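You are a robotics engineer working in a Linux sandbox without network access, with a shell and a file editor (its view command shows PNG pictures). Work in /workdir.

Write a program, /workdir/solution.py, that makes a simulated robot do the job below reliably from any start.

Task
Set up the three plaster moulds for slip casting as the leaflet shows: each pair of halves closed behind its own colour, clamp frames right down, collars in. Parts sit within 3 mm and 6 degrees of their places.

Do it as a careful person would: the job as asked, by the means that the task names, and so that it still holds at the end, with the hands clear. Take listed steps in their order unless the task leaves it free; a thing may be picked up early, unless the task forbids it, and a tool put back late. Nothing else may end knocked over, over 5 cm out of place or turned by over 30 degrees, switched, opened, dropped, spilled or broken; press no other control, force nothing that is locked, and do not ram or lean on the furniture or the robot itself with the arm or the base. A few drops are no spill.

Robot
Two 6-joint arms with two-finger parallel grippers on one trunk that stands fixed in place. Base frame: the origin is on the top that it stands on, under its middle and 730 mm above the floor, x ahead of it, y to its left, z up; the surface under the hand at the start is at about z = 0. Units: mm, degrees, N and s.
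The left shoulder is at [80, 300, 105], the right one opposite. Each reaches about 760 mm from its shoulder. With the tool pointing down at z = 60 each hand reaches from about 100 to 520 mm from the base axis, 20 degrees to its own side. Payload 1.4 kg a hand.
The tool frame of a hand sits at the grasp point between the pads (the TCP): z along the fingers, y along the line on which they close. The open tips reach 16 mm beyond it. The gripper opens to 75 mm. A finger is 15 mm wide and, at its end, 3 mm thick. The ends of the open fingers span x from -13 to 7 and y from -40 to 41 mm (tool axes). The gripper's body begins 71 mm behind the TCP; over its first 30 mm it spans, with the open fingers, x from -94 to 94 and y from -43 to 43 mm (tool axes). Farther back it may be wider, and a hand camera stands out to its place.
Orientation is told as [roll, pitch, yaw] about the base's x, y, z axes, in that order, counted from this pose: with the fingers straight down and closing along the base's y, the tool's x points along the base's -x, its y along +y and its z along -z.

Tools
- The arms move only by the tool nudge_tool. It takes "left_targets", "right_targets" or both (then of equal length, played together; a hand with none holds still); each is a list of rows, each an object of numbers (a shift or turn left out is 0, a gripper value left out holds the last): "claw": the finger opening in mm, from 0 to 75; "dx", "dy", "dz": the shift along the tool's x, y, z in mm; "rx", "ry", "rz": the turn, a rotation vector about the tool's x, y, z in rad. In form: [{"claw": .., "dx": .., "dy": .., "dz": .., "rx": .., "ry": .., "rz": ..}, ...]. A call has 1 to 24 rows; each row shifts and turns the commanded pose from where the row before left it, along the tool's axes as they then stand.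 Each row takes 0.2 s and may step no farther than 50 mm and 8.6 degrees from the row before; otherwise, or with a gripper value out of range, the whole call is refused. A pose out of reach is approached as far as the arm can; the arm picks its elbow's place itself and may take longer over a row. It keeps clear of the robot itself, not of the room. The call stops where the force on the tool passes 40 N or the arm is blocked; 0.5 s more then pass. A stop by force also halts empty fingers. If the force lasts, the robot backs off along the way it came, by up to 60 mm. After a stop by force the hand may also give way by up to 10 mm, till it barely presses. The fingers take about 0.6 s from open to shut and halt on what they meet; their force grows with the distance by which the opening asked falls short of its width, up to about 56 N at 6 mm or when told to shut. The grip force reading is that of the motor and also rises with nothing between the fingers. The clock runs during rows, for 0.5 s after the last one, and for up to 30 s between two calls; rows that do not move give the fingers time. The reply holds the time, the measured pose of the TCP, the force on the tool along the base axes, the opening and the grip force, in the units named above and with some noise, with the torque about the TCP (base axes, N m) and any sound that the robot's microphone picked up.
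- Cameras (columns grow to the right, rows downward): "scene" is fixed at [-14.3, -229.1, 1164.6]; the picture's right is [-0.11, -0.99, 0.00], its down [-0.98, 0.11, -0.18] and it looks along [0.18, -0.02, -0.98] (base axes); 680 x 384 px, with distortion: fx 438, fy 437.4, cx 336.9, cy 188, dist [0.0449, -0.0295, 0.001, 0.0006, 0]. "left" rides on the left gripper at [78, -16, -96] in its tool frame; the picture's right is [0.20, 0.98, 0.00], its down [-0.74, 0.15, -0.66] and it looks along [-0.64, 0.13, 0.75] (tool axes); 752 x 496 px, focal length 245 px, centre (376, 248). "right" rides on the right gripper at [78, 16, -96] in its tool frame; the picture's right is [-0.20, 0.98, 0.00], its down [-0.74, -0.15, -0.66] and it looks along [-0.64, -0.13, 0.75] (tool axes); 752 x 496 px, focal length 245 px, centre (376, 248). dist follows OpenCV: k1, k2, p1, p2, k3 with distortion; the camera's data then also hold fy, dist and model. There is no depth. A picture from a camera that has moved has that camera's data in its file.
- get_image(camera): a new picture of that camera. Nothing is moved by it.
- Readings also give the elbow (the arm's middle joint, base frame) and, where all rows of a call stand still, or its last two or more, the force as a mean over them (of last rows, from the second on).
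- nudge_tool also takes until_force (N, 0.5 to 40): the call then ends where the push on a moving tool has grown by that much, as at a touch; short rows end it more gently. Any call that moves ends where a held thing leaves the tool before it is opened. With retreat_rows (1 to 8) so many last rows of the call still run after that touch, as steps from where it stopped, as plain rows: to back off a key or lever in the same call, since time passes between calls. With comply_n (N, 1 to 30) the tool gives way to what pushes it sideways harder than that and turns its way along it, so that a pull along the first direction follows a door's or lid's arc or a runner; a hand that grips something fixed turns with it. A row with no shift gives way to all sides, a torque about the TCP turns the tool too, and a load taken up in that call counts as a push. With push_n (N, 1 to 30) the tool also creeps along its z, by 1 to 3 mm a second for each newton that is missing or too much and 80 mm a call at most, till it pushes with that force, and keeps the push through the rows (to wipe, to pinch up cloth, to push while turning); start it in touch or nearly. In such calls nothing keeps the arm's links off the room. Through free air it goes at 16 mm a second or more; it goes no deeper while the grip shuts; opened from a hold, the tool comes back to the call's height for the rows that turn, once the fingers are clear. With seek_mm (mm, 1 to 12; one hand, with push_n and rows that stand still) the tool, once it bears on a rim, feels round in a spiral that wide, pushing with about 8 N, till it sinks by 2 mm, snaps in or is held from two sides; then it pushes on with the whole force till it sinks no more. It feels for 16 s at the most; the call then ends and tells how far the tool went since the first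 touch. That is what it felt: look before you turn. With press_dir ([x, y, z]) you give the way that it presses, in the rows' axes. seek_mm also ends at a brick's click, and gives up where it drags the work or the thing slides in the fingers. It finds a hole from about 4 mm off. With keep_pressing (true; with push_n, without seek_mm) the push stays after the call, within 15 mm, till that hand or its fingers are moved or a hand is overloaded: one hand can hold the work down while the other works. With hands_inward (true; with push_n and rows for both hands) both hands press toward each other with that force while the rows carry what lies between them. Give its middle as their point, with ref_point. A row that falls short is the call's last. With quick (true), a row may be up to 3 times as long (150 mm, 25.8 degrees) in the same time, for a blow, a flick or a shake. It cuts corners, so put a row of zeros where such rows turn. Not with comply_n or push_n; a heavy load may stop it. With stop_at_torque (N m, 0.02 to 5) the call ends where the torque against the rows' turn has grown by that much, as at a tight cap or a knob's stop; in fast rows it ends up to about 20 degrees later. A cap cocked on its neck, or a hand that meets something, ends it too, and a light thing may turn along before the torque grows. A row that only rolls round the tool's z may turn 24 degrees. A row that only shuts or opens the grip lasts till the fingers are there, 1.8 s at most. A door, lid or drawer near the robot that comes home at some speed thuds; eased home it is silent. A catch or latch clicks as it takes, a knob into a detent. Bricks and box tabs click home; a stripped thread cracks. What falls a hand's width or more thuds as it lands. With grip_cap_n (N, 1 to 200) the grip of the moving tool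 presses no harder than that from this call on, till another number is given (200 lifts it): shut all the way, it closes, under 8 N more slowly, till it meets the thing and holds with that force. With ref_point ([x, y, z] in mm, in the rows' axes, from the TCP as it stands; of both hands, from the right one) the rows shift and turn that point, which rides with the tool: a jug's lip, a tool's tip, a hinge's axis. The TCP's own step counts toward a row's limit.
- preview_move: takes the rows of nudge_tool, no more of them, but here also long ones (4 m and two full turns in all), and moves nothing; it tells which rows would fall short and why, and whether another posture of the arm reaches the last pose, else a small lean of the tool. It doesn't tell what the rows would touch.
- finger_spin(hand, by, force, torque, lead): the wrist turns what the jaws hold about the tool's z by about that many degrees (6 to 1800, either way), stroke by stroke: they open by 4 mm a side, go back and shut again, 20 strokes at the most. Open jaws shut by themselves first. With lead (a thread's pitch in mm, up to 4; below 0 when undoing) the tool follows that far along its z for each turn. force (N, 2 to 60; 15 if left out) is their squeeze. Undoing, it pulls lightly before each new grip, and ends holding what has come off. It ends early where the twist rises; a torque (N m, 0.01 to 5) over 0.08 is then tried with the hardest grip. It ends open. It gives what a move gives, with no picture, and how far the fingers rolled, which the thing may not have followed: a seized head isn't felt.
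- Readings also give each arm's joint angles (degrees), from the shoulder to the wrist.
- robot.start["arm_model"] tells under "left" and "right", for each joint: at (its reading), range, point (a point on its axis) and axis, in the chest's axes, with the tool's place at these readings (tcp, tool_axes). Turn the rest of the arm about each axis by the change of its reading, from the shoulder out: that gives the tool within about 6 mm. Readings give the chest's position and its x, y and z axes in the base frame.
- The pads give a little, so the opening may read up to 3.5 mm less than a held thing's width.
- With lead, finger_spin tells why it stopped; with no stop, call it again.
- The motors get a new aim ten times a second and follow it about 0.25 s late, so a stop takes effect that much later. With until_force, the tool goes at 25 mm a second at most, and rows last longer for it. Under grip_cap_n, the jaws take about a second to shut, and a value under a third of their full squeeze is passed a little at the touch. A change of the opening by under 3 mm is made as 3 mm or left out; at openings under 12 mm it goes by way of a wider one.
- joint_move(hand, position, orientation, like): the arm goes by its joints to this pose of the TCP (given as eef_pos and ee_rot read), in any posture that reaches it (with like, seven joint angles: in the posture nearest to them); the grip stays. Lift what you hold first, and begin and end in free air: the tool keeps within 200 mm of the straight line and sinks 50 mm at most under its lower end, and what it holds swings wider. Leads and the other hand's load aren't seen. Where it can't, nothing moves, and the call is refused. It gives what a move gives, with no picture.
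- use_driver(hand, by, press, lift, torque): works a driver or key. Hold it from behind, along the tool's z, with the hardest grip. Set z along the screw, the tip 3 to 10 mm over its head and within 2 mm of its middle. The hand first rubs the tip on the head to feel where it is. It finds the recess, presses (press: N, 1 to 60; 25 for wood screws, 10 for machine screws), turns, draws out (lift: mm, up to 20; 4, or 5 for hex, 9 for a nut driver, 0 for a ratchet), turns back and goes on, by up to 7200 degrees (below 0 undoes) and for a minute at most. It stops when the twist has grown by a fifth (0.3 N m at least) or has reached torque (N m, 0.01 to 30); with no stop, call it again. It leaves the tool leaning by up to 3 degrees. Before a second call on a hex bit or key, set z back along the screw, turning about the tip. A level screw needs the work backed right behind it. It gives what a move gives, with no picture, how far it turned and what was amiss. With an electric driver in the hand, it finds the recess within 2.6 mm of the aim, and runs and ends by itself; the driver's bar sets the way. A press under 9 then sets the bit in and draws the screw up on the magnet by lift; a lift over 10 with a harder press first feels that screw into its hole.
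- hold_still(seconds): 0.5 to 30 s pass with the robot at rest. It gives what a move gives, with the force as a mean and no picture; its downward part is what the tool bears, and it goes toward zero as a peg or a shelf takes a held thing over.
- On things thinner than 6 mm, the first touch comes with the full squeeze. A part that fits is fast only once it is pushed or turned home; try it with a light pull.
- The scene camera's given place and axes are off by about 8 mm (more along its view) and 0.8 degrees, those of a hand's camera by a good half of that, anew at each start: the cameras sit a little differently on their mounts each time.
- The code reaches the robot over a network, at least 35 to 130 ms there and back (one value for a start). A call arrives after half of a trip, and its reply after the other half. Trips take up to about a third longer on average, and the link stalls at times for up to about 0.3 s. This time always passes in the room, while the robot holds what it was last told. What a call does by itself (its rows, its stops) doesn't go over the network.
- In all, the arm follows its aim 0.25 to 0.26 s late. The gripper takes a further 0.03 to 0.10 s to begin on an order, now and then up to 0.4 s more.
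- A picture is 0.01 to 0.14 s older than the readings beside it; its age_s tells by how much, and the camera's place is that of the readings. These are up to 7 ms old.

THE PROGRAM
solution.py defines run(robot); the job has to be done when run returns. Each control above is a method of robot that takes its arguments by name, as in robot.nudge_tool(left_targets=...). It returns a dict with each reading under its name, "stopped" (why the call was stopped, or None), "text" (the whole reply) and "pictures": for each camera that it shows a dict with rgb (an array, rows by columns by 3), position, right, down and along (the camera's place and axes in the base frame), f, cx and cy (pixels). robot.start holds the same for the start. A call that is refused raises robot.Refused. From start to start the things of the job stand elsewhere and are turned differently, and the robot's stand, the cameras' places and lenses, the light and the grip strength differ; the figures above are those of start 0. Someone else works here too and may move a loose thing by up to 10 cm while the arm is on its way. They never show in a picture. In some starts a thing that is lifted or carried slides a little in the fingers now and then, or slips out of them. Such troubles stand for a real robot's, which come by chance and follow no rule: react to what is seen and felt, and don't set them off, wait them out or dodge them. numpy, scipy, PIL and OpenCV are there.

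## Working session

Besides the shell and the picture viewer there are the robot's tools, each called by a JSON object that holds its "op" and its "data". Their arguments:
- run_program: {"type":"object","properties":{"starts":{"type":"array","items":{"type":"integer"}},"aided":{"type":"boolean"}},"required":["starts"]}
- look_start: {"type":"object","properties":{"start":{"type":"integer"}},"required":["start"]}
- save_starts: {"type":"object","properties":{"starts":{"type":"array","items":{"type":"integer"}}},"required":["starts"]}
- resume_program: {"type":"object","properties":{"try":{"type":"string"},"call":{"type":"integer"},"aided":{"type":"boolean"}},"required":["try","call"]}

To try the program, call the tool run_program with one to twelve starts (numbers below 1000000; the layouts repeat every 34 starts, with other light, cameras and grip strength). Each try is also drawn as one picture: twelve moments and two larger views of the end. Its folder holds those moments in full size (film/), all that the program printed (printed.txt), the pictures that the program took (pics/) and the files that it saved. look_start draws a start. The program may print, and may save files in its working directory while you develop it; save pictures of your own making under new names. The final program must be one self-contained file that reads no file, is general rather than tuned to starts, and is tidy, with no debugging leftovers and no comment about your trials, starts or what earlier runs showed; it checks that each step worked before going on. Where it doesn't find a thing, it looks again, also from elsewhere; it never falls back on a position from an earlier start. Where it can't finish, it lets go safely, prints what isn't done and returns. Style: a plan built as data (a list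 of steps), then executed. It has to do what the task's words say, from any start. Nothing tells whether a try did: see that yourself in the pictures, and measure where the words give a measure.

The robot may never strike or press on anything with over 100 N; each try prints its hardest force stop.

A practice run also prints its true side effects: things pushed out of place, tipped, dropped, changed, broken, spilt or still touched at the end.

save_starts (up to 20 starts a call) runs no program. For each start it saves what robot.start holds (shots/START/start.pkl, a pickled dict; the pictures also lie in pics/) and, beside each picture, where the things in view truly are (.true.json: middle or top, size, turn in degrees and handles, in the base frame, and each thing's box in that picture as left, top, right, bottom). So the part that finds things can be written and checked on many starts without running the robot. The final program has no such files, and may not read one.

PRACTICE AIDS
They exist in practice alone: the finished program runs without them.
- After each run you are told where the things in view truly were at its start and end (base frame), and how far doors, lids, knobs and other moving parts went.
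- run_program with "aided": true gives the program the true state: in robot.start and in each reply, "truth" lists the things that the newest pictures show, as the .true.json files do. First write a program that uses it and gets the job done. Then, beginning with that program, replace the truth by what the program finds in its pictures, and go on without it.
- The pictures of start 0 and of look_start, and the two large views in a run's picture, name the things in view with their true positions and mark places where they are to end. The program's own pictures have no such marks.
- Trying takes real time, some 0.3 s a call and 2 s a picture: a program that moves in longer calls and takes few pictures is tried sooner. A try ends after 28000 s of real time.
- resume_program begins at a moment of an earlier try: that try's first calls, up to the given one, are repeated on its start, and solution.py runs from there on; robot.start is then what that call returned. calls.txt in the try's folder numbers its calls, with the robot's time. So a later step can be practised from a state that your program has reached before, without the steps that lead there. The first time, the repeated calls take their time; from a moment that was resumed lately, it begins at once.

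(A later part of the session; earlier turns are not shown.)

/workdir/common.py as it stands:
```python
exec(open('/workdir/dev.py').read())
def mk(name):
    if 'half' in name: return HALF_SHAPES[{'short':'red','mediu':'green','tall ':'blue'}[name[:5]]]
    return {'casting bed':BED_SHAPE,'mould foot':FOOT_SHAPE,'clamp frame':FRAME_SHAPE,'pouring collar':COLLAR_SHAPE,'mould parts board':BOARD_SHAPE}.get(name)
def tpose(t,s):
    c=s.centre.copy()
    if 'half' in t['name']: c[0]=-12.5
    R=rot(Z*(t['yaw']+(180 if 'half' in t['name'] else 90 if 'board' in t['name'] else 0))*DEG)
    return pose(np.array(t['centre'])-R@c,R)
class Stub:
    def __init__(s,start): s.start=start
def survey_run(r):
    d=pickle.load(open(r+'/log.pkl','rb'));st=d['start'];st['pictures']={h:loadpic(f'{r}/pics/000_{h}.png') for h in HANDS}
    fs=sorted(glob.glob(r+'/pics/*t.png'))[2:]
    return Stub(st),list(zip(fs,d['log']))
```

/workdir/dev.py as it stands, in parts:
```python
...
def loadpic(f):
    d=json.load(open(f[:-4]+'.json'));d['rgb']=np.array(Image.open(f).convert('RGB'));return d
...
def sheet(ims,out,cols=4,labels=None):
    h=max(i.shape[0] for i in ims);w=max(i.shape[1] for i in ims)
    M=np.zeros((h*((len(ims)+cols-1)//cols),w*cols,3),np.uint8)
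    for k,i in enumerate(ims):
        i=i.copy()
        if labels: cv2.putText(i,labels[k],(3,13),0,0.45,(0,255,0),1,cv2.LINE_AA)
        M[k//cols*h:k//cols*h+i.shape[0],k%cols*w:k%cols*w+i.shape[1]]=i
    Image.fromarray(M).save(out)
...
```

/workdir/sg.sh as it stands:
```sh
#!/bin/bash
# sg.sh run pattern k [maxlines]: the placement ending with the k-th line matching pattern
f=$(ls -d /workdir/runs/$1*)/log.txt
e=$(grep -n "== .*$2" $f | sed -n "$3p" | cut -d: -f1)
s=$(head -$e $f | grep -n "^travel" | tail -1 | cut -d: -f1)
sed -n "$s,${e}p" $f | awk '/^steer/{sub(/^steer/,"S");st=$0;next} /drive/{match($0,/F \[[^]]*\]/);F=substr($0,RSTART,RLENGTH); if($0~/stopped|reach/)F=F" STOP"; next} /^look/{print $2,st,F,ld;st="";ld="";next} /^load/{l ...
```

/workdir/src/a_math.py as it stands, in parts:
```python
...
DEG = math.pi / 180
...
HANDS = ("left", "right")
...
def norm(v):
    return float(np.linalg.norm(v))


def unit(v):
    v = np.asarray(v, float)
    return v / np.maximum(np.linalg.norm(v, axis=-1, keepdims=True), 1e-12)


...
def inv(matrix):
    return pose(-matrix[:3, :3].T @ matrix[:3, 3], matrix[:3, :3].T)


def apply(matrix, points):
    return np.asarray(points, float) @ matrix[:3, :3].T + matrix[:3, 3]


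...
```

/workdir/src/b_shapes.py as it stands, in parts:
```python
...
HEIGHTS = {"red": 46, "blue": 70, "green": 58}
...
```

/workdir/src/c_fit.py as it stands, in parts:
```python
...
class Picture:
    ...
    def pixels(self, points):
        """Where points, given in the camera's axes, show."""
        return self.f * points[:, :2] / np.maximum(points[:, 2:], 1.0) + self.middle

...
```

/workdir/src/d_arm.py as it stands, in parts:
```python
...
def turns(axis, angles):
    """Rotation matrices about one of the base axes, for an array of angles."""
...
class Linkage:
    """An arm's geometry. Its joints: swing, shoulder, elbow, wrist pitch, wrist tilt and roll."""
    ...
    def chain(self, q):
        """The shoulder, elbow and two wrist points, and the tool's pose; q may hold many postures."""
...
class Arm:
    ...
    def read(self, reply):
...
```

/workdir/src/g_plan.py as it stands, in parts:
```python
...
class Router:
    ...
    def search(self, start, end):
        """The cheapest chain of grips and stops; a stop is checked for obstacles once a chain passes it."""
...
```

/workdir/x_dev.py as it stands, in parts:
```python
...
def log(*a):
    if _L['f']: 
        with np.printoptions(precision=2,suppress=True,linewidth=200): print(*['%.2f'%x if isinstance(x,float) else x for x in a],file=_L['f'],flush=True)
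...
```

```bash
cd /workdir && sed -n 160,203p runs/016_start102/log.txt | cut -c1-520 | grep -v "^load\|^confirm"| tail -24
```

```text
look 51 bed:81 board:98 foot:78
sinking 0 [0.1 -0.5 -3.1 0.2 0.1 0.3]
steer [0.2 -0.5 -5.6 0.2 0.1 0.3] [ 0.    0.73  0.   -0.33 -0.08 -0.32] 
  drive l 5 t165.1 F [0 0 2] w55.1 behind [-0.   0.7 -0.7 -0.5 -0.6 -0.7] h [-1  1 -1 -1 -1 -1] 
look 52 bed:80 board:97 foot:77
sinking 0 [-0.1 -0.3 0.6 0.2 0.1 0.4]
  drive l 2 t166.8 F [ 0 -2  3] w55.1 behind [ 0.  0. -0. -0. -0. -0.] h [0 0 0 0 0 0] 
  drive l 4 t168.7 F [ 0 -1  1] w71.0 behind [-0.  -0.   0.  -0.1 -0.1 -0.1] h [0 0 0 0 0 0] 
  drive l 7 t170.9 F [-1  3 -2] w71.0 behind [-0.2  0.5 -1.4  0.2 -0.1 -0.5] h [-1  1 -1  1  0 -1] 
look 53 foot:90 bed:82 board:91 foot:74
== RESULT foot of the blue mould [0.0 -0.7 -1.0 0.2 0.2 -0.2] []
== DO foot of the green mould right True 1.70 [105. -33.  16.] 10
== TROUBLE there is no free way
  drive l 10 t176.0 F [ 0 -4  1] w71.0 behind [ -0.3 -14.8  18.9 -14.8  -0.1  -0.4] h [0 0 0 0 0 0] left hand out of reach, approached as far as the arm can: row 8 (row 8: the arm would meet the other arm; short by 12.0 mm and 2.0 degrees)
== DO foot of the green mould right True 1.70 [105. -33.  16.] 10
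travel left [array([ 104., -168.,  138.]), array([190., 409., 200.]), array([190., 409., 200.])]
  drive l 30 t178.7 F [-1 -3  2] w75.1 behind [126.  -71.8  75.9  -2.2  -0.  -10.2] h [0 0 0 0 0 0] left hand out of reach, approached as far as the arm can: row 2 (row 2: the arm would meet the other arm; short by 1.0 mm and 5.0 degrees)
== TROUBLE the left arm was stopped: out of reach
  drive l 4 t179.9 F [ 1 -4  1] w75.1 behind [  0.  -14.4  16.9 -13.3   0.   -0. ] h [0 0 0 0 0 0] left hand out of reach, approached as far as the arm can: row 2 (row 2: the arm would meet the other arm; short by 13.0 mm and 3.0 degrees)
== DO foot of the green mould right True 1.70 [105. -33.  16.] 10
travel left [array([ 104., -165.,  142.]), array([190., 409., 200.]), array([190., 409., 200.])]
  drive l 30 t182.9 F [ 0 -2  1] w75.1 behind [126.  -71.7  75.2  -2.2  -0.  -10.2] h [0 0 0 0 0 0] left hand out of reach, approached as far as the arm can: row 2 (row 2: the arm would meet the other arm; short by 1.0 mm and 5.0 degrees)
== TROUBLE the left arm was stopped: out of reach
  drive l 4 t184.1 F [ 0 -3  1] w75.1 behind [  0.  -14.3  17.2 -13.1  -0.    0. ] h [0 0 0 0 0 0] left hand out of reach, approached as far as the arm can: row 2 (row 2: the arm would meet the other arm; short by 12.0 mm and 3.0 degrees)
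```

```bash
cd /workdir && ./sg.sh 016_start119 "RESULT frame" 1 40; echo; ./sg.sh 016_start119 "RESULT frame" 3 40; echo;  ./sg.sh 016_start112 "TROUBLE the frame" 1 45
```

```text
233 F [1 2 1] L0.90
234 S [5.3 -0.5 -13.8 -0.3 0.1 -0.9] [-0.56 0.56 2.25 -2.62 0.07 0.35] F [-1 1 1] L0.89
235 S [0.6 -2.0 -4.3 -0.8 0.3 -0.2] [0 0.46 0 0.38 0.55 0.12] F [-1 0 0] L0.89
 aligned [-0.5 0.3 -0.1 0.3 0.3 0.3]
 sinking 0 [-0.3 0.3 -26.7 0.3 0.3 0.3]
 == SLID [0.2 0.5 0 -0.9 3.1 -0.4]
236 S [-0.4 0.3 -6.6 0.3 0.3 0.3] [0 1.02 0 -0.14 -0.25 -0.43] F [-1 0 0] L0.83
 sinking 0 [-0.8 0.5 -18.7 -1.6 -2.2 0.2]
237 S [-0.9 0.5 -8.0 -1.6 -2.2 0.2] [1.2 0.2 0.44 -0.8 2.7 0.91] F [0 0 1] L0.78
 sinking 0 [-0.9 0.2 -10.6 0.1 0.1 0.2]
238 S [-1.0 0.2 -8.0 0.1 0.1 0.2] [0 1.24 0 -0.13 -0.39 -0.34] F [0 -2 0] L0.85
 sinking 0 [-0.6 0.5 -2.2 0.8 -0.7 0.1]
239 S [-0.5 0.5 -4.7 0.8 -0.7 0.1] [0 0.74 0 -0.2 -0.29 -0.31] F [0 -2 2] L0.82
 sinking 1 [-0.4 -0.9 -1.8 0.3 -1.1 0]
 == SLID [-2.2 0.4 2.4 -0.2 -5.7 0.1]
240 S [-0.3 -0.9 -7.3 0.3 -1.1 0] [0 1.04 0 0.03 0.01 -0.18] F [0 -2 2] L0.88
 sinking 0 [-0.7 -1.0 1.9 3.3 2.8 -0.5]
241 F [-1 0 -1] 
 == RESULT frame of the red mould [1.9 0.3 -0.4 3.7 0 0.9] ['[1.1 -1.1 0.4 0.1 0.4 1.0]', '[2.4 0.6 0.3 0.1 0.1 1.1]']

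264 F [0 -1 1] L0.80
265 S [3.0 -2.3 -19.2 0.6 1.9 0] [-0.13 2.36 2.42 -2.82 0.13 -0.14] F [0 1 1] L0.81
266 S [-1.4 0.3 3.6 -0.5 -0.7 0] [0 -1. 0 0.29 0.07 -0 ] F [2 -1 1] L0.76
267 S [-0.9 0.7 -3.2 0.3 0.8 0] [0 0.69 0 0.27 08 0.03] F [0 0 1] L0.81
 aligned [0.5 0.3 1.2 -0.2 -0.2 0.1]
 sinking 0 [0.7 0.2 -25.4 -0.2 -0.2 0.1]
268 S [0.5 0.3 -5.3 -0.2 -0.2 0.1] [0 1.34 0 03 -0.12 0.04] F [-2 1 3] L0.77
 sinking 1 [0.5 1.0 -22.2 -0.5 -0.7 0.3]
269 S [0.3 1.1 -2.5 -0.5 -0.7 0.3] [0 0.59 0 0.19 -1.05 0.26] 2.50 F [0 2 3] L0.78
 sinking 2 [-0.9 -0.5 -22.0 -1.2 -0.4 0.3]
270 S [-1.0 -0.4 -2.5 -1.2 -0.4 0.3] [0 0.56 0 0.91 1.08 -0.94] 5.00 F [0 0 1] L0.77
 sinking 0 [0.9 1.5 -18.9 -0.8 -1.9 0.1]
271 S [0.9 1.5 -8.0 -0.8 -1.9 0.1] [0.42 -2.12 3.7 -3.6 0.1 0.24] F [2 -1 1] L0.77
 sinking 0 [-0.4 1.1 -10.6 0.2 -0.2 -0.3]
272 S [-0.4 1.1 -8.0 0.2 -0.2 -0.3] [0.05 -0.23 1.96 -1.73 05 0.46] F [1 -1 1] L0.89
 sinking 0 [-0.8 0.5 -3.7 0.3 0.2 -0.1]
273 S [-0.7 0.4 -6.2 0.3 0.2 -0.1] [0 1.53 0 0.12 0.02 0.14] F [-1 0 5] L0.91
 sinking 0 [-0.7 0.2 -0.3 -0.1 -0.5 0]
274 F [-1 -1 -2] 
 == RESULT frame of the blue mould [-0.8 -0.7 -1.7 3.0 0.5 -0.6] ['[-1.7 0.2 0.1 0.4 0.3 -0.5]', '[0.1 0 0.2 0.5 0 -0.2]']

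281 F [-2 -3 -2] L0.89
282 S [5.3 0.4 -12.1 0.3 0 -0.8] [0 1.72 0 -0.99 0.73 0.68] F [-2 -3 -1] L0.90
283 S [-0.9 -1.5 -3.0 0.9 0 -0.6] [-0.43 -1.03 2.43 -1.92 -0.78 0.23] F [3 3 1] L0.88
284 S [-0.2 0.3 3.5 0.6 -0.4 0.1] [0 -0.5 0 0.03 -0.11 05] F [3 3 1] L0.87
 aligned [-0.3 0.4 1.0 0.3 0 0.3]
 sinking 0 [-0.3 0.5 -25.6 0.3 0 0.3]
285 S [-0.3 0.4 -5.5 0.3 0 0.3] [0 0.86 0 09 -0.16 -0.31] F [0 0 1] L0.88
 sinking 0 [-0.1 1.4 -20.9 0.3 -0.6 0.3]
286 S [0 1.3 -2.5 0.3 -0.6 0.3] [0 0.46 0 -0.23 -0.34 -0.31] F [-1 0 0] L0.84
 sinking 1 [-0.5 -0.1 -21.2 -0.3 -0.6 0.1]
287 S [-0.4 -0.2 -2.5 -0.3 -0.6 0.1] [0 0.38 0 0.65 05 -0.14] 2.50 F [-1 -1 1] L0.82
 sinking 2 [0.6 0.3 -21.2 -0.3 -0.9 -0.1]
288 S [0.6 0.2 -2.5 -0.3 -0.9 -0.1] [0 0.38 0 -1.25 0.58 01] 5.00 F [-1 0 1] L0.83
 sinking 3 [0 0.1 -21.2 -0.4 -0.8 -0.1]
289 S [0.1 0 -2.5 -0.4 -0.8 -0.1] [0 0.37 0 -0.9 2.12 -0.12] 7.50 F [-1 0 4] L0.84
 sinking 4 [-0.2 0.4 -20.9 -0.3 -0.7 -0.1]
290 S [-0.2 0.2 5.7 -0.3 -0.7 -0.1] [0 -0.83 0 0.08 07 0.13] F [2 1 1] L0.88
291 S [-6.2 3.7 2.2 0.7 1.8 -0.2] [0 0 0 0.74 -2.13 0.38] F [2 1 0] L0.89
292 S [-0.9 -0.7 -0.7 -0.8 0.4 -0.3] [0 0 0 0.33 0.01 0.36] F [2 2 0] L0.91
293 S [0.7 0.1 -0.7 -0.6 -0.2 0.1] [0 0 0 -0.18 0.13 07] F [2 0 0] L0.86
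 aligned [-0.3 0 -0.7 -0.6 0.1 0.1]
 sinking 0 [-0.4 0.2 -27.3 -0.6 0.1 0.1]
294 S [-0.3 0.1 -7.2 -0.6 0.1 0.1] [0 1.09 0 06 -0.1 -0.2 ] F [-1 0 2] L0.82
 sinking 1 [-0.6 0.3 -21.0 -0.2 -0.6 0.1]
295 S [-0.5 0.1 -2.5 -0.2 -0.6 0.1] [0 0.4 0 0.42 -0.72 -0.15] 2.50 F [-1 -1 -1] L0.86
 sinking 2 [1.5 -0.9 -21.8 -0.7 -1.2 0.1]
296 S [1.6 -1.1 -2.5 -0.7 -1.2 0.1] [0 0.28 0 -0.64 2.09 -0.34] 5.00 F [-2 -1 1] L0.86
 sinking 3 [-0.2 -0.4 -21.3 -0.4 -0.7 0.1]
297 S [-0.1 -0.5 -2.5 -0.4 -0.7 0.1] [0 0.35 0 1.36 1.72 -0.34] 7.50 F [-2 -1 2] L0.84
 sinking 4 [0.5 1.3 -20.9 0.1 -0.6 -0.3]
298 S [0.7 0.4 5.7 0.1 -0.6 -0.3] [0 -0.85 0 09 0.03 0.29] F [1 0 -1] L0.86
299 S [1.5 6.9 2.0 1.6 0.1 -0.2] [0 0 0 -1.13 -1.63 0.3 ] F [1 1 -1] L0.90
300 S [1.8 1.7 -0.1 0.1 -0.2 -0.3] [0 0 0 -0.51 -0.16 0.31] F [2 2 0] L0.87
301 S [-1.1 -1.6 -1.2 -0.8 0.4 -0.3] [0 0 0 0.46 0.22 0.26] F [2 1 0] L0.89
 aligned [0.7 -0.1 -1.8 -0.6 0.1 0]
 sinking 0 [0.6 0 -28.4 -0.6 0.1 0]
302 S [0.7 -0.1 -8.3 -0.6 0.1 0] [0 1.23 0 -0.2 0.12 09] F [-3 -1 1] L0.85
 sinking 1 [-0.2 0.5 -20.9 0 -0.5 0.1]
303 S [-0.2 0.4 -2.5 0 -0.5 0.1] [0 0.41 0 -0.11 -0.95 08] 2.50 F [-2 -1 0] L0.87
 sinking 2 [0.3 -1.4 -21.8 -0.6 -0.8 0.1]
304 S [0.3 -1.6 -2.5 -0.6 -0.8 0.1] [0 0.27 0 0.56 1.99 -0.26] 5.00 F [0 0 3] L0.82
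 sinking 3 [-0.1 0.4 -21.0 0 -0.6 0.3]
305 S [-0.1 0.2 -2.5 0 -0.6 0.3] [0 0.39 0 -0.31 -2.51 -0.14] 7.50 F [-1 0 0] L0.89
 sinking 4 [1.9 -6.5 -22.9 -2.1 -1.6 0.2]
306 S [1.5 -5.2 3.7 -2.1 -1.6 0.2] [0 -0.9 0 0.41 1.76 -0.25] F [2 1 1] L0.86
```

```bash
cd /workdir && export OMP_NUM_THREADS=1 OPENBLAS_NUM_THREADS=1; cat vw.py; python vw.py 016_start119 236,240,241,274 70 2 fit
```

```text
# vw.py run n1,n2,.. [radius|full] [cols] [raw]: overlay of logged fits -> v/a.png
import sys
exec(open('/workdir/common.py').read())
r=glob.glob(f'/workdir/runs/{sys.argv[1]}*')[0];d=pickle.load(open(r+'/log.pkl','rb'));fs=[f for f in sorted(glob.glob(r+'/pics/*t.png'),key=lambda f:int(os.path.basename(f).split('_')[0])) if not os.path.basename(f).startswith('000')]
names={x.name:x for x in [*WANTED,BOARD_SHAPE]};V={v['n']:v for v in d['views']};ims=[];ns=[int(x) for x in sys.argv[2].split(',')]
R=sys.argv[3] if len(sys.argv)>3 else '110';cols=int(sys.argv[4]) if len(sys.argv)>4 else 2;mode=sys.argv[5] if len(sys.argv)>5 else 'fit'
for n in ns:
    v=V[n];p=Picture(loadpic(fs[n]));items=[(names[f[0]],f[4] if mode=='post' else f[1]) for f in v['fits']]+[(names[a],T) for a,T in v['load']]
    if R=='full': x0,y0,x1,y1=0,0,752,496;sc=1400/cols/752
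    else:
        c=p.pixels(apply(inv(v['mount']),[[0,0,22]]))[0];k=int(R);x0,y0=(c-k).astype(int);x1,y1=x0+2*k,y0+2*k;sc=1400/cols/2/k
    im=np.array(Image.fromarray(p.rgb).crop((x0,y0,x1,y1)).resize((round((x1-x0)*sc),round((y1-y0)*sc)),Image.BICUBIC))
    for i,(s,T) in enumerate(items if mode!='raw' else []):
        for q in p.edges(s,T,[it for j,it in enumerate(items) if j!=i and it[0] is not BOARD_SHAPE])[1]:
            cv2.circle(im,tuple(np.round(((q-(x0,y0)+0.5)*sc-0.5)*4).astype(int).tolist()),5 if sc>1.5 else 2,(255,0,255) if i>=len(v['fits']) else (0,255,255),-1,cv2.LINE_AA,2)
    ims.append(np.ascontiguousarray(im[::-1,::-1]))
sheet(ims,'/workdir/v/a.png',cols,[str(n) for n in ns])
```

View /workdir/v/a.png

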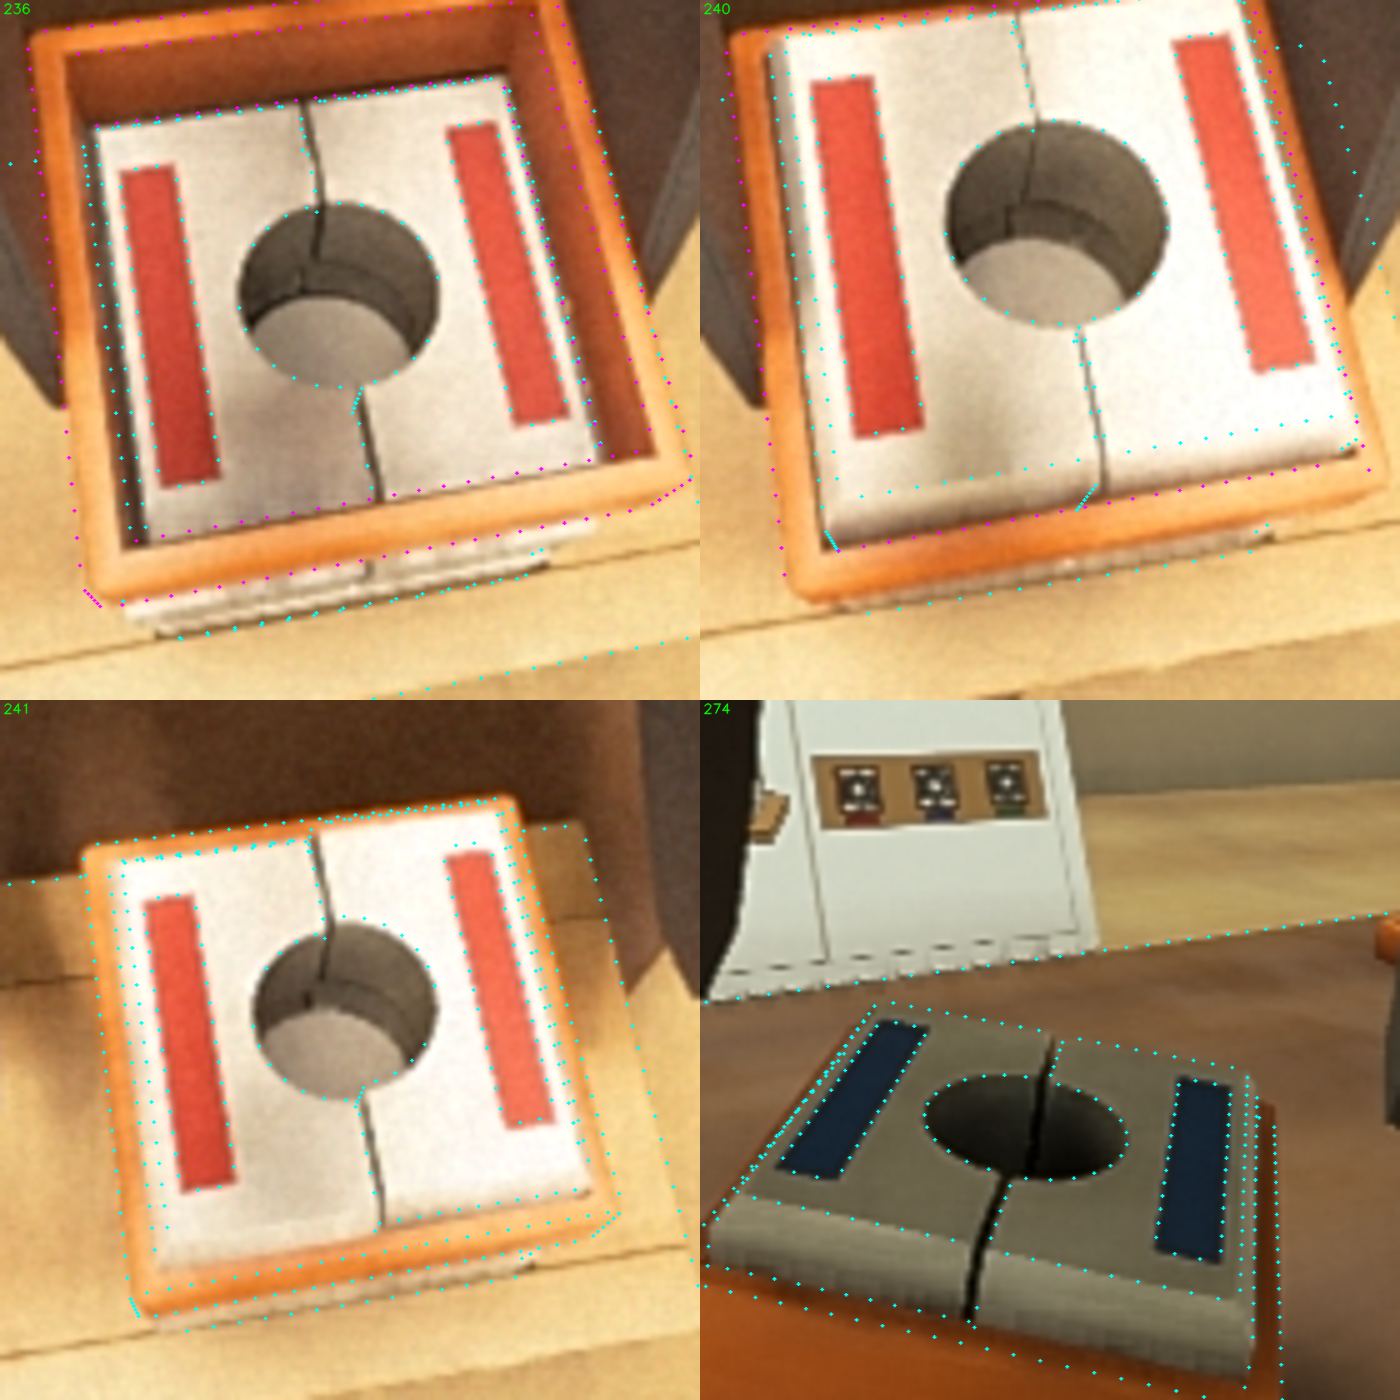

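```bash
cd /workdir && export OMP_NUM_THREADS=1 OPENBLAS_NUM_THREADS=1; cat > t_first.py <<'E'
import re,sys,glob,numpy as np
for r in sorted(glob.glob(f'/workdir/runs/{sys.argv[1]}_*')):
    L=open(r+'/log.txt').read().splitlines();kind=None;out=[]
    for i,l in enumerate(L):
        if l.startswith('== DO'): kind=l.split()[2]
        if l.startswith('sinking 0') and L[i-1].startswith('aligned') and kind==sys.argv[2]:
            seq=[]
            for m in L[i:]:
                if m.startswith('sinking'): seq.append([float(x) for x in re.search(r'\[(.*)\]',m).group(1).split()])
                if m.startswith('aligned') or m.startswith('== R') or m.startswith('== T'): break
            print(r[-3:],' > '.join('%.1f,%.1f|%.1f'%(e[0],e[1],-e[2]) for e in seq[:6]), 'OK' if m.startswith('== R') else 'X')
E
python t_first.py 016 foot; echo; python t_first.py 016 collar
cat > t_still.py <<'E'
import pickle,glob,numpy as np,sys
rows=[]
for r in sorted(glob.glob(f'/workdir/runs/{sys.argv[1]}_*/log.pkl')):
    d=pickle.load(open(r,'rb'))['drives'];last={}
    for x in d:
        p=last.get(x['hand']);last[x['hand']]=x
        if p is None: continue
        rows.append(np.r_[x['aim']-p['aim'],x['q']-p['q'],p['heading'],x['heading']]*np.r_[[57.3]*12,[1]*12])
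R=np.array(rows);small=(np.abs(R[:,:6]).max(1)<8)&(R[:,18:24]!=0).any(1)
for j in range(6):
    m=small&(np.abs(R[:,j])<0.06)
    print(j,'uncommanded',m.sum(),np.percentile(np.abs(R[m,6+j]),[50,80,95]).round(2))
E
python t_still.py 016
```

```text
102 0.2,0.4|8.9 > 2.5,-0.3|5.6 > 1.5,-0.0|4.4 > 0.9,0.2|3.6 > 0.6,0.6|2.5 > 2.3,0.5|3.0 X
102 0.6,0.2|9.6 > -1.1,-0.7|4.7 > 0.8,0.6|2.7 > 0.4,0.7|-1.8 OK
102 0.1,0.3|8.9 > 0.1,-0.5|3.1 > -0.1,-0.3|-0.6 OK
105 -0.5,0.2|10.0 > 1.0,-0.2|4.9 > 0.9,-0.2|4.5 > -1.0,-0.5|1.3 > -0.5,-0.6|-0.7 OK
105 -0.2,0.3|11.6 > 2.0,-3.1|5.7 > 2.1,-2.8|5.5 > 2.1,-2.9|5.5 > 2.0,-2.9|5.5 X
105 0.0,0.7|8.8 > -0.3,-0.5|3.4 > -0.4,-0.5|-0.8 OK
105 0.2,-0.5|9.0 > -0.0,-0.1|3.0 > -0.1,0.1|-0.9 OK
112 -1.4,-1.0|8.3 > -1.3,1.4|8.2 > 0.1,0.3|8.3 > -1.5,-4.7|7.5 > 0.6,6.9|8.7 X
112 -0.5,-1.6|11.2 > -1.0,0.2|8.4 > 2.0,-0.5|9.0 > -5.4,2.1|7.4 > 5.2,-1.3|9.1 X
112 -0.1,0.4|11.5 > -1.1,2.9|11.2 > 0.3,-0.9|10.3 > -2.6,6.3|9.1 > 2.2,-5.7|8.6 X
112 -0.2,-0.2|8.3 > -1.2,2.6|6.6 > -1.1,2.6|6.6 > -1.1,2.4|6.6 > -0.6,1.7|6.7 X
112 0.4,0.1|11.1 > 0.5,0.4|7.4 > -2.8,0.1|6.4 > 4.3,-1.8|6.7 > 2.8,-1.9|6.3 X
112 0.4,-0.1|11.1 > 0.0,0.9|6.7 > -0.0,0.8|6.6 > -0.1,0.7|6.6 > -0.0,0.1|6.8 X
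112 -0.1,-0.1|9.0 > -1.0,-0.0|4.4 > 0.1,0.9|-1.2 OK
112 -0.5,-0.4|9.3 > 0.4,0.4|2.6 > 0.3,0.1|-0.4 OK
112 0.3,-0.1|11.1 > -1.8,1.1|6.9 > 0.5,-1.1|4.9 > -1.1,1.0|3.7 > -0.3,0.6|-0.7 OK
119 0.1,-0.3|8.6 > -1.1,-0.1|1.1 > -0.9,-0.5|-1.0 OK
119 1.1,-0.3|8.5 > -0.9,-0.0|4.1 > -0.7,0.0|2.4 > -0.6,0.1|-0.3 OK
119 -1.0,1.0|10.7 > -0.3,1.0|5.8 > -0.3,1.0|5.7 > -0.1,1.1|5.7 > -0.1,1.1|5.7 X
119 1.0,0.2|10.2 > -0.3,-0.1|4.0 > -1.1,-0.2|0.9 > -1.1,-0.2|0.9 OK
121 -0.0,0.6|10.1 > -0.2,1.1|4.2 > -0.2,0.8|2.8 > -0.2,1.2|-0.6 OK
121 0.1,0.5|7.2 > -0.4,-0.7|6.8 > 0.3,0.5|5.9 > -0.5,-1.5|6.1 > 0.5,0.7|5.7 X
121 -0.4,0.5|10.2 > -2.4,-2.9|8.9 > -0.2,0.3|8.3 > 1.1,-4.9|9.2 > -3.2,2.5|7.6 X
121 0.5,0.2|10.7 > -0.9,-2.6|11.0 > -0.4,0.6|10.3 > 1.2,-4.8|11.2 > -3.1,3.8|9.4 X
121 -0.2,0.1|9.5 > 0.6,-0.3|3.4 > 0.4,-0.4|-0.6 OK
121 -0.4,0.3|10.2 > -0.2,0.2|3.7 > 0.1,0.0|-0.9 OK

112 0.3,0.5|13.5 > -0.1,-0.6|2.1 > -0.2,-0.5|1.5 > -0.6,-0.0|1.5 OK
112 0.3,-0.8|7.1 > 0.2,-0.4|7.1 > 0.4,-0.0|1.7 > 0.5,-0.0|1.1 OK
112 -1.7,0.3|12.5 > -1.2,0.6|9.2 > -1.1,0.7|9.3 > -1.0,0.8|9.4 > -0.7,0.8|9.4 X
112 -0.6,-1.2|14.1 > -0.1,-1.0|4.4 > -0.3,-0.6|1.8 > -0.3,-0.5|1.8 > -0.5,-0.6|1.5 OK
112 0.3,-0.8|9.9 > 1.0,-0.3|6.6 > -1.6,0.0|1.6 > -1.6,0.1|1.1 OK
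119 0.4,-0.3|11.5 > -0.5,-0.1|5.6 > -0.7,-0.9|1.1 > -0.8,-0.9|0.9 OK
119 0.7,-0.7|13.9 > 0.7,-0.7|8.6 > 0.5,-0.6|8.6 > -1.7,2.0|4.6 > -1.2,-0.2|1.3 > -1.1,-0.2|1.0 OK
119 0.3,-0.5|11.2 > -1.0,0.7|4.5 > -0.7,1.0|1.1 > -0.9,0.9|0.7 OK
0 uncommanded 1408 [0.04 0.08 0.15]
1 uncommanded 560 [0.03 0.08 0.26]
2 uncommanded 1214 [0.04 0.1  0.26]
3 uncommanded 310 [0.06 0.19 0.35]
4 uncommanded 530 [0.05 0.14 0.3 ]
5 uncommanded 1011 [0.04 0.1  0.2 ]
```

```bash
cd /workdir && n=$(grep -n "^sinking" runs/016_start112/log.txt | head -1 | cut -d: -f1); sed -n "$((n-14)),$((n+32))p" runs/016_start112/log.txt | grep -v "^load\|^look\|^confirm" | sed -e 's/  */ /g' | cut -c1-130; echo; grep -n "^sinking 0 \[0.4 -0.5 -10.2\|^sinking 0 \[-0.4 0.5 -10.2" runs/016_start121/log.txt
```

```text
steer [0.1 -4.1 4.6 -1.0 -0.2 -0.3] [ 0. -0.65 0. -0.68 0.41 0.19] 
 drive l 4 t75.8 F [ 1 -4 -1] w55.4 behind [ 0.3 -1.4 0.6 -0.4 0.9 -0.2] h [ 1 -1 1 -1 1 -1] 
steer [-1.2 -0.4 4.4 -0.2 0.1 -0.4] [ 0. -0.6 0. 0.12 0.37 0.28] 
 drive l 5 t78.3 F [ 0 -3 -1] w55.4 behind [ 0.2 -1.1 0.6 0.4 0.9 -0.2] h [ 1 -1 1 1 1 -1] 
steer [-1.0 -1.0 2.0 -0.1 0.1 -0.4] [ 0. 0. 0. -0.17 0.41 0.38] 
 drive l 5 t81.4 F [ 1 -3 -2] w55.4 behind [ 0.2 -0.9 0.5 -0.5 1.1 0.6] h [ 1 -1 1 -1 1 1] 
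aligned [-1.4 -1.0 1.7 0.0 0.2 -0.4]
sinking 0 [-1.4 -1.0 -8.3 0.0 0.2 -0.4]
steer [-1.4 -1.0 -4.8 0.0 0.2 -0.4] [ 0. 0.79 0. -0.36 0.52 0.46] 
 drive l 6 t84.0 F [-1 0 1] w55.4 behind [ 0.2 1.6 0.5 -0.3 0.9 0.5] h [ 1 1 1 -1 1 1] 
sinking 1 [-1.3 1.4 -8.2 0.6 0.1 -0.1]
steer [-1.3 1.4 -4.7 0.6 0.1 -0.1] [0. 0.74 0. 0.66 0.5 0.12] 2.50
 drive l 6 t87.2 F [1 0 0] w55.4 behind [0.1 1.6 0.5 0.8 0.8 0.5] h [1 1 1 1 1 1] 
sinking 2 [0.1 0.3 -8.3 0.4 -0.3 -0.0]
steer [0.1 0.3 -4.8 0.4 -0.3 -0.0] [ 0. 0.72 0. 0.68 -1. 0.1 ] 5.00
 drive l 6 t89.9 F [-1 1 0] w55.4 behind [ 0.1 1.6 0.4 0.4 -0.6 0.3] h [ 1 1 1 1 -1 1] 
sinking 3 [-1.5 -4.7 -7.5 -0.7 0.1 0.2]
steer [-1.5 -4.7 -4.0 -0.7 0.1 0.2] [ 0. 0.69 0. -2.27 2.33 -0.1 ] 7.50
 drive l 7 t93.5 F [-2 0 1] w55.4 behind [ 0.1 1.6 0.4 -0.5 0.9 0.4] h [ 1 1 1 -1 1 1] 
sinking 4 [0.6 6.9 -8.7 2.0 -0.8 0.1]
steer [0.6 6.9 1.3 2.0 -0.8 0.1] [ 0. -0.3 0. 1.47 -0.93 -0.1 ] 
 drive l 5 t95.8 F [ 1 -2 -1] w55.4 behind [ 0. -0.7 0.4 0.8 -0.6 0.4] h [ 1 -1 1 1 -1 1] 
steer [-0.3 1.3 -0.9 1.0 -0.3 0.1] [ 0. 0. 0. 0.3 -0.06 -0.1 ] 
 drive l 4 t98.6 F [ 0 -3 0] w55.4 behind [ 0. -0.8 0.4 0.7 -0.7 0.4] h [ 1 -1 1 1 -1 1] 
steer [-0.3 1.0 -1.0 1.0 -0.4 0.1] [ 0. 0. 0. 0.25 -0.02 -0.09] 
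 drive l 4 t100.8 F [ 0 -2 -1] w55.4 behind [ 0. -0.7 0.3 0.3 -0.6 0.3] h [ 1 -1 1 1 -1 1] 

171:sinking 0 [-0.4 0.5 -10.2 -0.7 -0.5 -0.1]
```

```bash
cd /workdir && export OMP_NUM_THREADS=1 OPENBLAS_NUM_THREADS=1; cat > t_band.py <<'E'
exec(open('/workdir/common.py').read())
import sys,re
out={j:[] for j in range(6)}
for r in sorted(glob.glob(f'/workdir/runs/{sys.argv[1]}_*/log.pkl')):
    D=pickle.load(open(r,'rb'));last={};S=D['start']
    lk={h:Linkage(S['arm_model'][h],np.array(S['chest position'])) for h in HANDS}
    for x in D['drives']:
        p=last.get(x['hand']);last[x['hand']]=x
        if p is None: continue
        da=x['behind']+x['q']-p['aim'];dq=x['q']-p['q']
        F=np.array(eval(re.search(x['hand']+r'_contact_force: (\[.*?\])',x['text']).group(1)))
        x['F']=F;x['dq']=dq;x['da']=da
        if 'dq' not in p or np.abs(dq).max()>6*DEG or not x['heading'].any() or not p['heading'].any(): continue
        pts,tool=lk[x['hand']].chain(x['q']);rad=np.hypot(*(pts[-1,:2]-lk[x['hand']].base[:2]))
        for j in range(6):
            if p['dq'][j]*dq[j]<0 and abs(dq[j])>0.25*DEG and abs(p['dq'][j])>0.25*DEG and p['heading'][j]*p['dq'][j]>0 and x['heading'][j]*dq[j]>0 and max(np.abs(F[2]),abs(p['F'][2]))<2.6:
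                out[j].append((int(r.split('start')[1][:3])*2+(x['hand']=='left'),rad,abs(da[j]-dq[j])/2/DEG,p['friction'][j]/DEG,np.sign(dq[j]),np.sin(x['q'][1]),abs(dq[j])/DEG))
for j in range(6):
    A=np.array(out[j]);print('joint',j,len(A),'band',np.percentile(A[:,2],[5,25,50,75,95]).round(2),'belief err sd',(A[:,2]-A[:,3]).std().round(2),(A[:,2]-A[:,3]).mean().round(2))
    print('   by arm',' '.join('%.2f±%.2f(%d)'%(A[A[:,0]==k,2].mean(),A[A[:,0]==k,2].std(),(A[:,0]==k).sum()) for k in np.unique(A[:,0]) if (A[:,0]==k).sum()>3))
    print('   by radius',' '.join('%d:%.2f±%.2f'%(a,A[m,2].mean(),A[m,2].std()) for a in range(100,520,60) if (m:=(A[:,1]>=a)&(A[:,1]<a+60)).sum()>2))
    print('   by dq',' '.join('%.1f:%.2f±%.2f'%(a,A[m,2].mean(),A[m,2].std()) for a,b in ((.25,.5),(.5,1),(1,2),(2,6)) if (m:=(A[:,6]>=a)&(A[:,6]<b)).sum()>2))
E
python t_band.py 016
```

```text
joint 0 52 band [0.08 0.12 0.25 0.3  0.4 ] belief err sd 0.11 -0.05
   by arm 0.35±0.10(10) 0.14±0.07(6) 0.18±0.09(4) 0.24±0.09(12) 0.21±0.10(4) 0.22±0.09(11)
   by radius 160:0.18±0.06 220:0.29±0.11 280:0.25±0.10 340:0.19±0.09 400:0.16±0.07
   by dq 0.2:0.30±0.10 0.5:0.21±0.09 1.0:0.15±0.11
joint 1 218 band [0.44 0.68 0.94 1.1  1.31] belief err sd 0.22 -0.11
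   by arm 0.63±0.14(49) 0.94±0.29(35) 1.21±0.16(16) 1.00±0.37(6) 0.81±0.24(30) 0.99±0.11(12) 1.03±0.17(68)
   by radius 160:0.51±0.12 220:0.71±0.15 280:0.94±0.14 340:1.08±0.14 400:1.19±0.18
   by dq 0.2:1.01±0.26 0.5:0.98±0.22 1.0:0.90±0.26 2.0:0.76±0.28
joint 2 31 band [0.6  0.73 0.84 0.9  1.12] belief err sd 0.17 0.04
   by arm 0.84±0.12(12) 0.81±0.19(11)
   by radius 160:0.80±0.05 220:0.84±0.13 280:0.90±0.17 340:0.80±0.16 400:0.89±0.17
   by dq 1.0:0.85±0.21 2.0:0.83±0.14
joint 3 206 band [0.25 0.42 0.54 0.65 1.07] belief err sd 0.23 0.03
   by arm 0.45±0.12(4) 0.68±0.25(9) 0.56±0.18(19) 0.64±0.32(41) 0.47±0.16(37) 0.58±0.07(6) 0.57±0.18(17) 0.69±0.32(16) 0.56±0.20(56)
   by radius 160:0.55±0.20 220:0.52±0.14 280:0.55±0.16 340:0.60±0.27 400:0.57±0.26 460:0.51±0.18
   by dq 0.2:0.57±0.18 0.5:0.58±0.32 1.0:0.60±0.26 2.0:0.55±0.16
joint 4 241 band [0.41 0.54 0.62 0.73 1.11] belief err sd 0.24 0.06
   by arm 0.62±0.20(14) 0.66±0.19(27) 0.67±0.28(38) 0.72±0.23(32) 0.52±0.07(4) 0.64±0.15(31) 0.76±0.32(31) 0.61±0.17(63)
   by radius 160:0.57±0.10 220:0.61±0.14 280:0.68±0.27 340:0.69±0.25 400:0.66±0.24 460:0.65±0.13
   by dq 0.2:0.67±0.23 0.5:0.67±0.24 1.0:0.64±0.22 2.0:0.71±0.09
joint 5 78 band [0.31 0.4  0.5  0.56 0.63] belief err sd 0.09 -0.07
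   by arm 0.50±0.07(4) 0.34±0.10(8) 0.45±0.08(9) 0.54±0.11(9) 0.59±0.07(6) 0.47±0.09(11) 0.40±0.06(11) 0.54±0.06(20)
   by radius 160:0.50±0.09 220:0.46±0.09 280:0.50±0.13 340:0.46±0.12 400:0.51±0.08 460:0.45±0.09
   by dq 0.2:0.48±0.07 0.5:0.47±0.11 1.0:0.51±0.15
```

```bash
cd /workdir && export OMP_NUM_THREADS=1 OPENBLAS_NUM_THREADS=1; cat > t_band2.py <<'E'
exec(open('/workdir/common.py').read())
import sys,re
rev={j:[] for j in range(6)};same={j:[] for j in range(6)}
for r in sorted(glob.glob(f'/workdir/runs/{sys.argv[1]}_*/log.pkl')):
    D=pickle.load(open(r,'rb'));last={};S=D['start']
    lk={h:Linkage(S['arm_model'][h],np.array(S['chest position'])) for h in HANDS}
    for x in D['drives']:
        p=last.get(x['hand']);last[x['hand']]=x
        if p is None: continue
        da=x['behind']+x['q']-p['aim'];dq=x['q']-p['q']
        F=np.array(eval(re.search(x['hand']+r'_contact_force: (\[.*?\])',x['text']).group(1)))
        w=float(re.search(x['hand']+r'_grip_width: ([-\d.]+)',x['text']).group(1))
        x['F']=F;x['dq']=dq;x['da']=da
        if 'dq' not in p or np.abs(dq).max()>8*DEG or not x['heading'].any() or not p['heading'].any(): continue
        pts,tool=lk[x['hand']].chain(x['q']);sw=turns(2,x['q'][0])[:,0];rr=(np.vstack([pts,tool[:3,3]])-lk[x['hand']].base)@sw
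        if max(np.abs(F[2]),abs(p['F'][2]))>2.6: continue
        key=int(r.split('start')[1][:3])*2+(x['hand']=='left')
        for j in range(6):
            if abs(p['dq'][j])<0.25*DEG or p['heading'][j]*p['dq'][j]<=0: continue
            if p['dq'][j]*dq[j]<0 and abs(dq[j])>0.25*DEG and x['heading'][j]*dq[j]>0:
                rev[j].append((key,abs(da[j]-dq[j])/2/DEG,*rr,abs(x['q'][4]),abs(dq[j])/DEG,np.sign(dq[j])))
            if da[j]*p['dq'][j]>0 and abs(da[j])>0.05*DEG: same[j].append((abs(da[j])/DEG,dq[j]*np.sign(da[j])/DEG,abs(p['dq'][j])/DEG,np.sign(da[j])))
A=np.array(rev[1]);keys=np.unique(A[:,0])
for name,cols in (('wrist',[5]),('elbow,wrist',[3,5]),('j4pt',[4]),('elbow,j4pt',[3,4])):
    M=np.column_stack([np.ones(len(A)),A[:,cols]/100]);c=np.linalg.lstsq(M,A[:,1],rcond=None)[0];res=A[:,1]-M@c
    print(name,c.round(3),res.std().round(3),[round(float((A[A[:,0]==k,1]/(M@c)[A[:,0]==k]).mean()),2) for k in keys])
for j,(a,b) in ((2,(3,5)),(3,(4,6))):
    A=np.array(rev[j]);M=np.column_stack([np.ones(len(A)),np.abs(A[:,b]-A[:,a])/100]);c=np.linalg.lstsq(M,A[:,1],rcond=None)[0];print(j,c.round(2),(A[:,1]-M@c).std().round(2),A[:,1].std().round(2))
for j in range(6):
    A=np.array(same[j]);print('joint',j,' '.join('%.2f:%+.2f±%.2f(%d)'%(a,np.median((A[:,1]-A[:,0])[m]),1.48*np.median(np.abs((A[:,1]-A[:,0])[m]-np.median((A[:,1]-A[:,0])[m]))),m.sum()) for a,b in ((.05,.15),(.15,.3),(.3,.5),(.5,1),(1,2),(2,8)) if (m:=(A[:,0]>=a)&(A[:,0]<b)).sum()>2))
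E
python t_band2.py 016
```

```text
wrist [-0.05  0.31] 0.14 [0.91, 1.01, 0.94, 1.02, 0.95, 0.97, 0.98, 1.04]
elbow,wrist [0.05 0.04 0.27] 0.14 [0.89, 1.01, 0.94, 1.02, 0.94, 0.97, 0.98, 1.04]
j4pt [-0.02  0.31] 0.141 [0.84, 1.02, 0.94, 1.03, 0.93, 0.98, 0.95, 1.04]
elbow,j4pt [-1.03 -0.41  0.72] 0.14 [0.89, 1.01, 0.94, 1.04, 0.95, 0.98, 0.95, 1.04]
2 [0.81 0.  ] 0.15 0.15
3 [0.56 0.03] 0.24 0.24
joint 0 0.05:+0.03±0.15(20) 0.15:-0.02±0.11(17) 0.30:-0.20±0.11(8) 0.50:-0.00±0.32(5)
joint 1 0.05:+0.11±0.19(14) 0.15:-0.07±0.20(35) 0.30:-0.04±0.31(51) 0.50:-0.08±0.34(56) 1.00:-0.10±0.38(48) 2.00:-0.01±0.17(18)
joint 2 0.50:+0.01±0.24(3) 1.00:+0.15±0.40(12) 2.00:-0.04±0.36(105)
joint 3 0.05:-0.01±0.15(31) 0.15:+0.02±0.24(53) 0.30:+0.04±0.26(45) 0.50:-0.14±0.31(53) 1.00:-0.04±0.29(27) 2.00:-0.05±0.36(128)
joint 4 0.05:+0.04±0.16(51) 0.15:+0.03±0.13(60) 0.30:-0.10±0.22(60) 0.50:-0.08±0.24(65) 1.00:-0.30±0.53(21)
joint 5 0.05:+0.04±0.16(51) 0.15:+0.03±0.21(48) 0.30:-0.04±0.11(17) 0.50:-0.00±0.21(28) 1.00:-0.05±0.22(8) 2.00:+0.22±0.40(4)
```

```bash
cd /workdir && export OMP_NUM_THREADS=1 OPENBLAS_NUM_THREADS=1; cat > t_face.py <<'E'
exec(open('/workdir/common.py').read())
import sys
best=[]
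for r in sorted(glob.glob('/workdir/runs/016_*/log.pkl')):
    D=pickle.load(open(r,'rb'));dr=os.path.dirname(r)
    fs=[f for f in sorted(glob.glob(dr+'/pics/*t.png'),key=lambda f:int(os.path.basename(f).split('_')[0])) if not os.path.basename(f).startswith('000')]
    for v in D['views']:
        for name,T in [(f[0],f[1]) for f in v['fits'] if f[2]>0.8]+v['load']:
            if 'half' in name:
                h=HEIGHTS[name.split()[0]];eye=inv(T)[:3,3]-(0,0,h-10)
                best.append((unit(eye)[0]/norm(eye),fs[v['n']],T,h,dr))
best.sort(key=lambda b:-b[0]);ims=[];seen=[]
for s,f,T,h,dr in best:
    key=(dr,int(os.path.basename(f).split('_')[0])//15)
    if key in seen: continue
    seen.append(key);p=Picture(loadpic(f));k=8
    yy,zz=np.meshgrid(np.arange(-30,30,1/k),np.arange(h+3,h-42,-1/k))
    px=p.pixels(apply(T,np.column_stack([0*yy.ravel(),yy.ravel(),zz.ravel()]))).astype(np.float32).reshape(*yy.shape,2)
    im=cv2.remap(p.rgb,px,None,cv2.INTER_CUBIC)
    for y in range(-30,30,5): im[:8,(y+30)*k]=(255,0,255)
    for z in range(0,42,5): im[(z+3)*k,:8]=(255,0,255)
    ims.append(im)
    if len(ims)==9: break
sheet(ims,'/workdir/v/a.png',3,['']*9)
E
python t_face.py
```

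```text
(no output)
```

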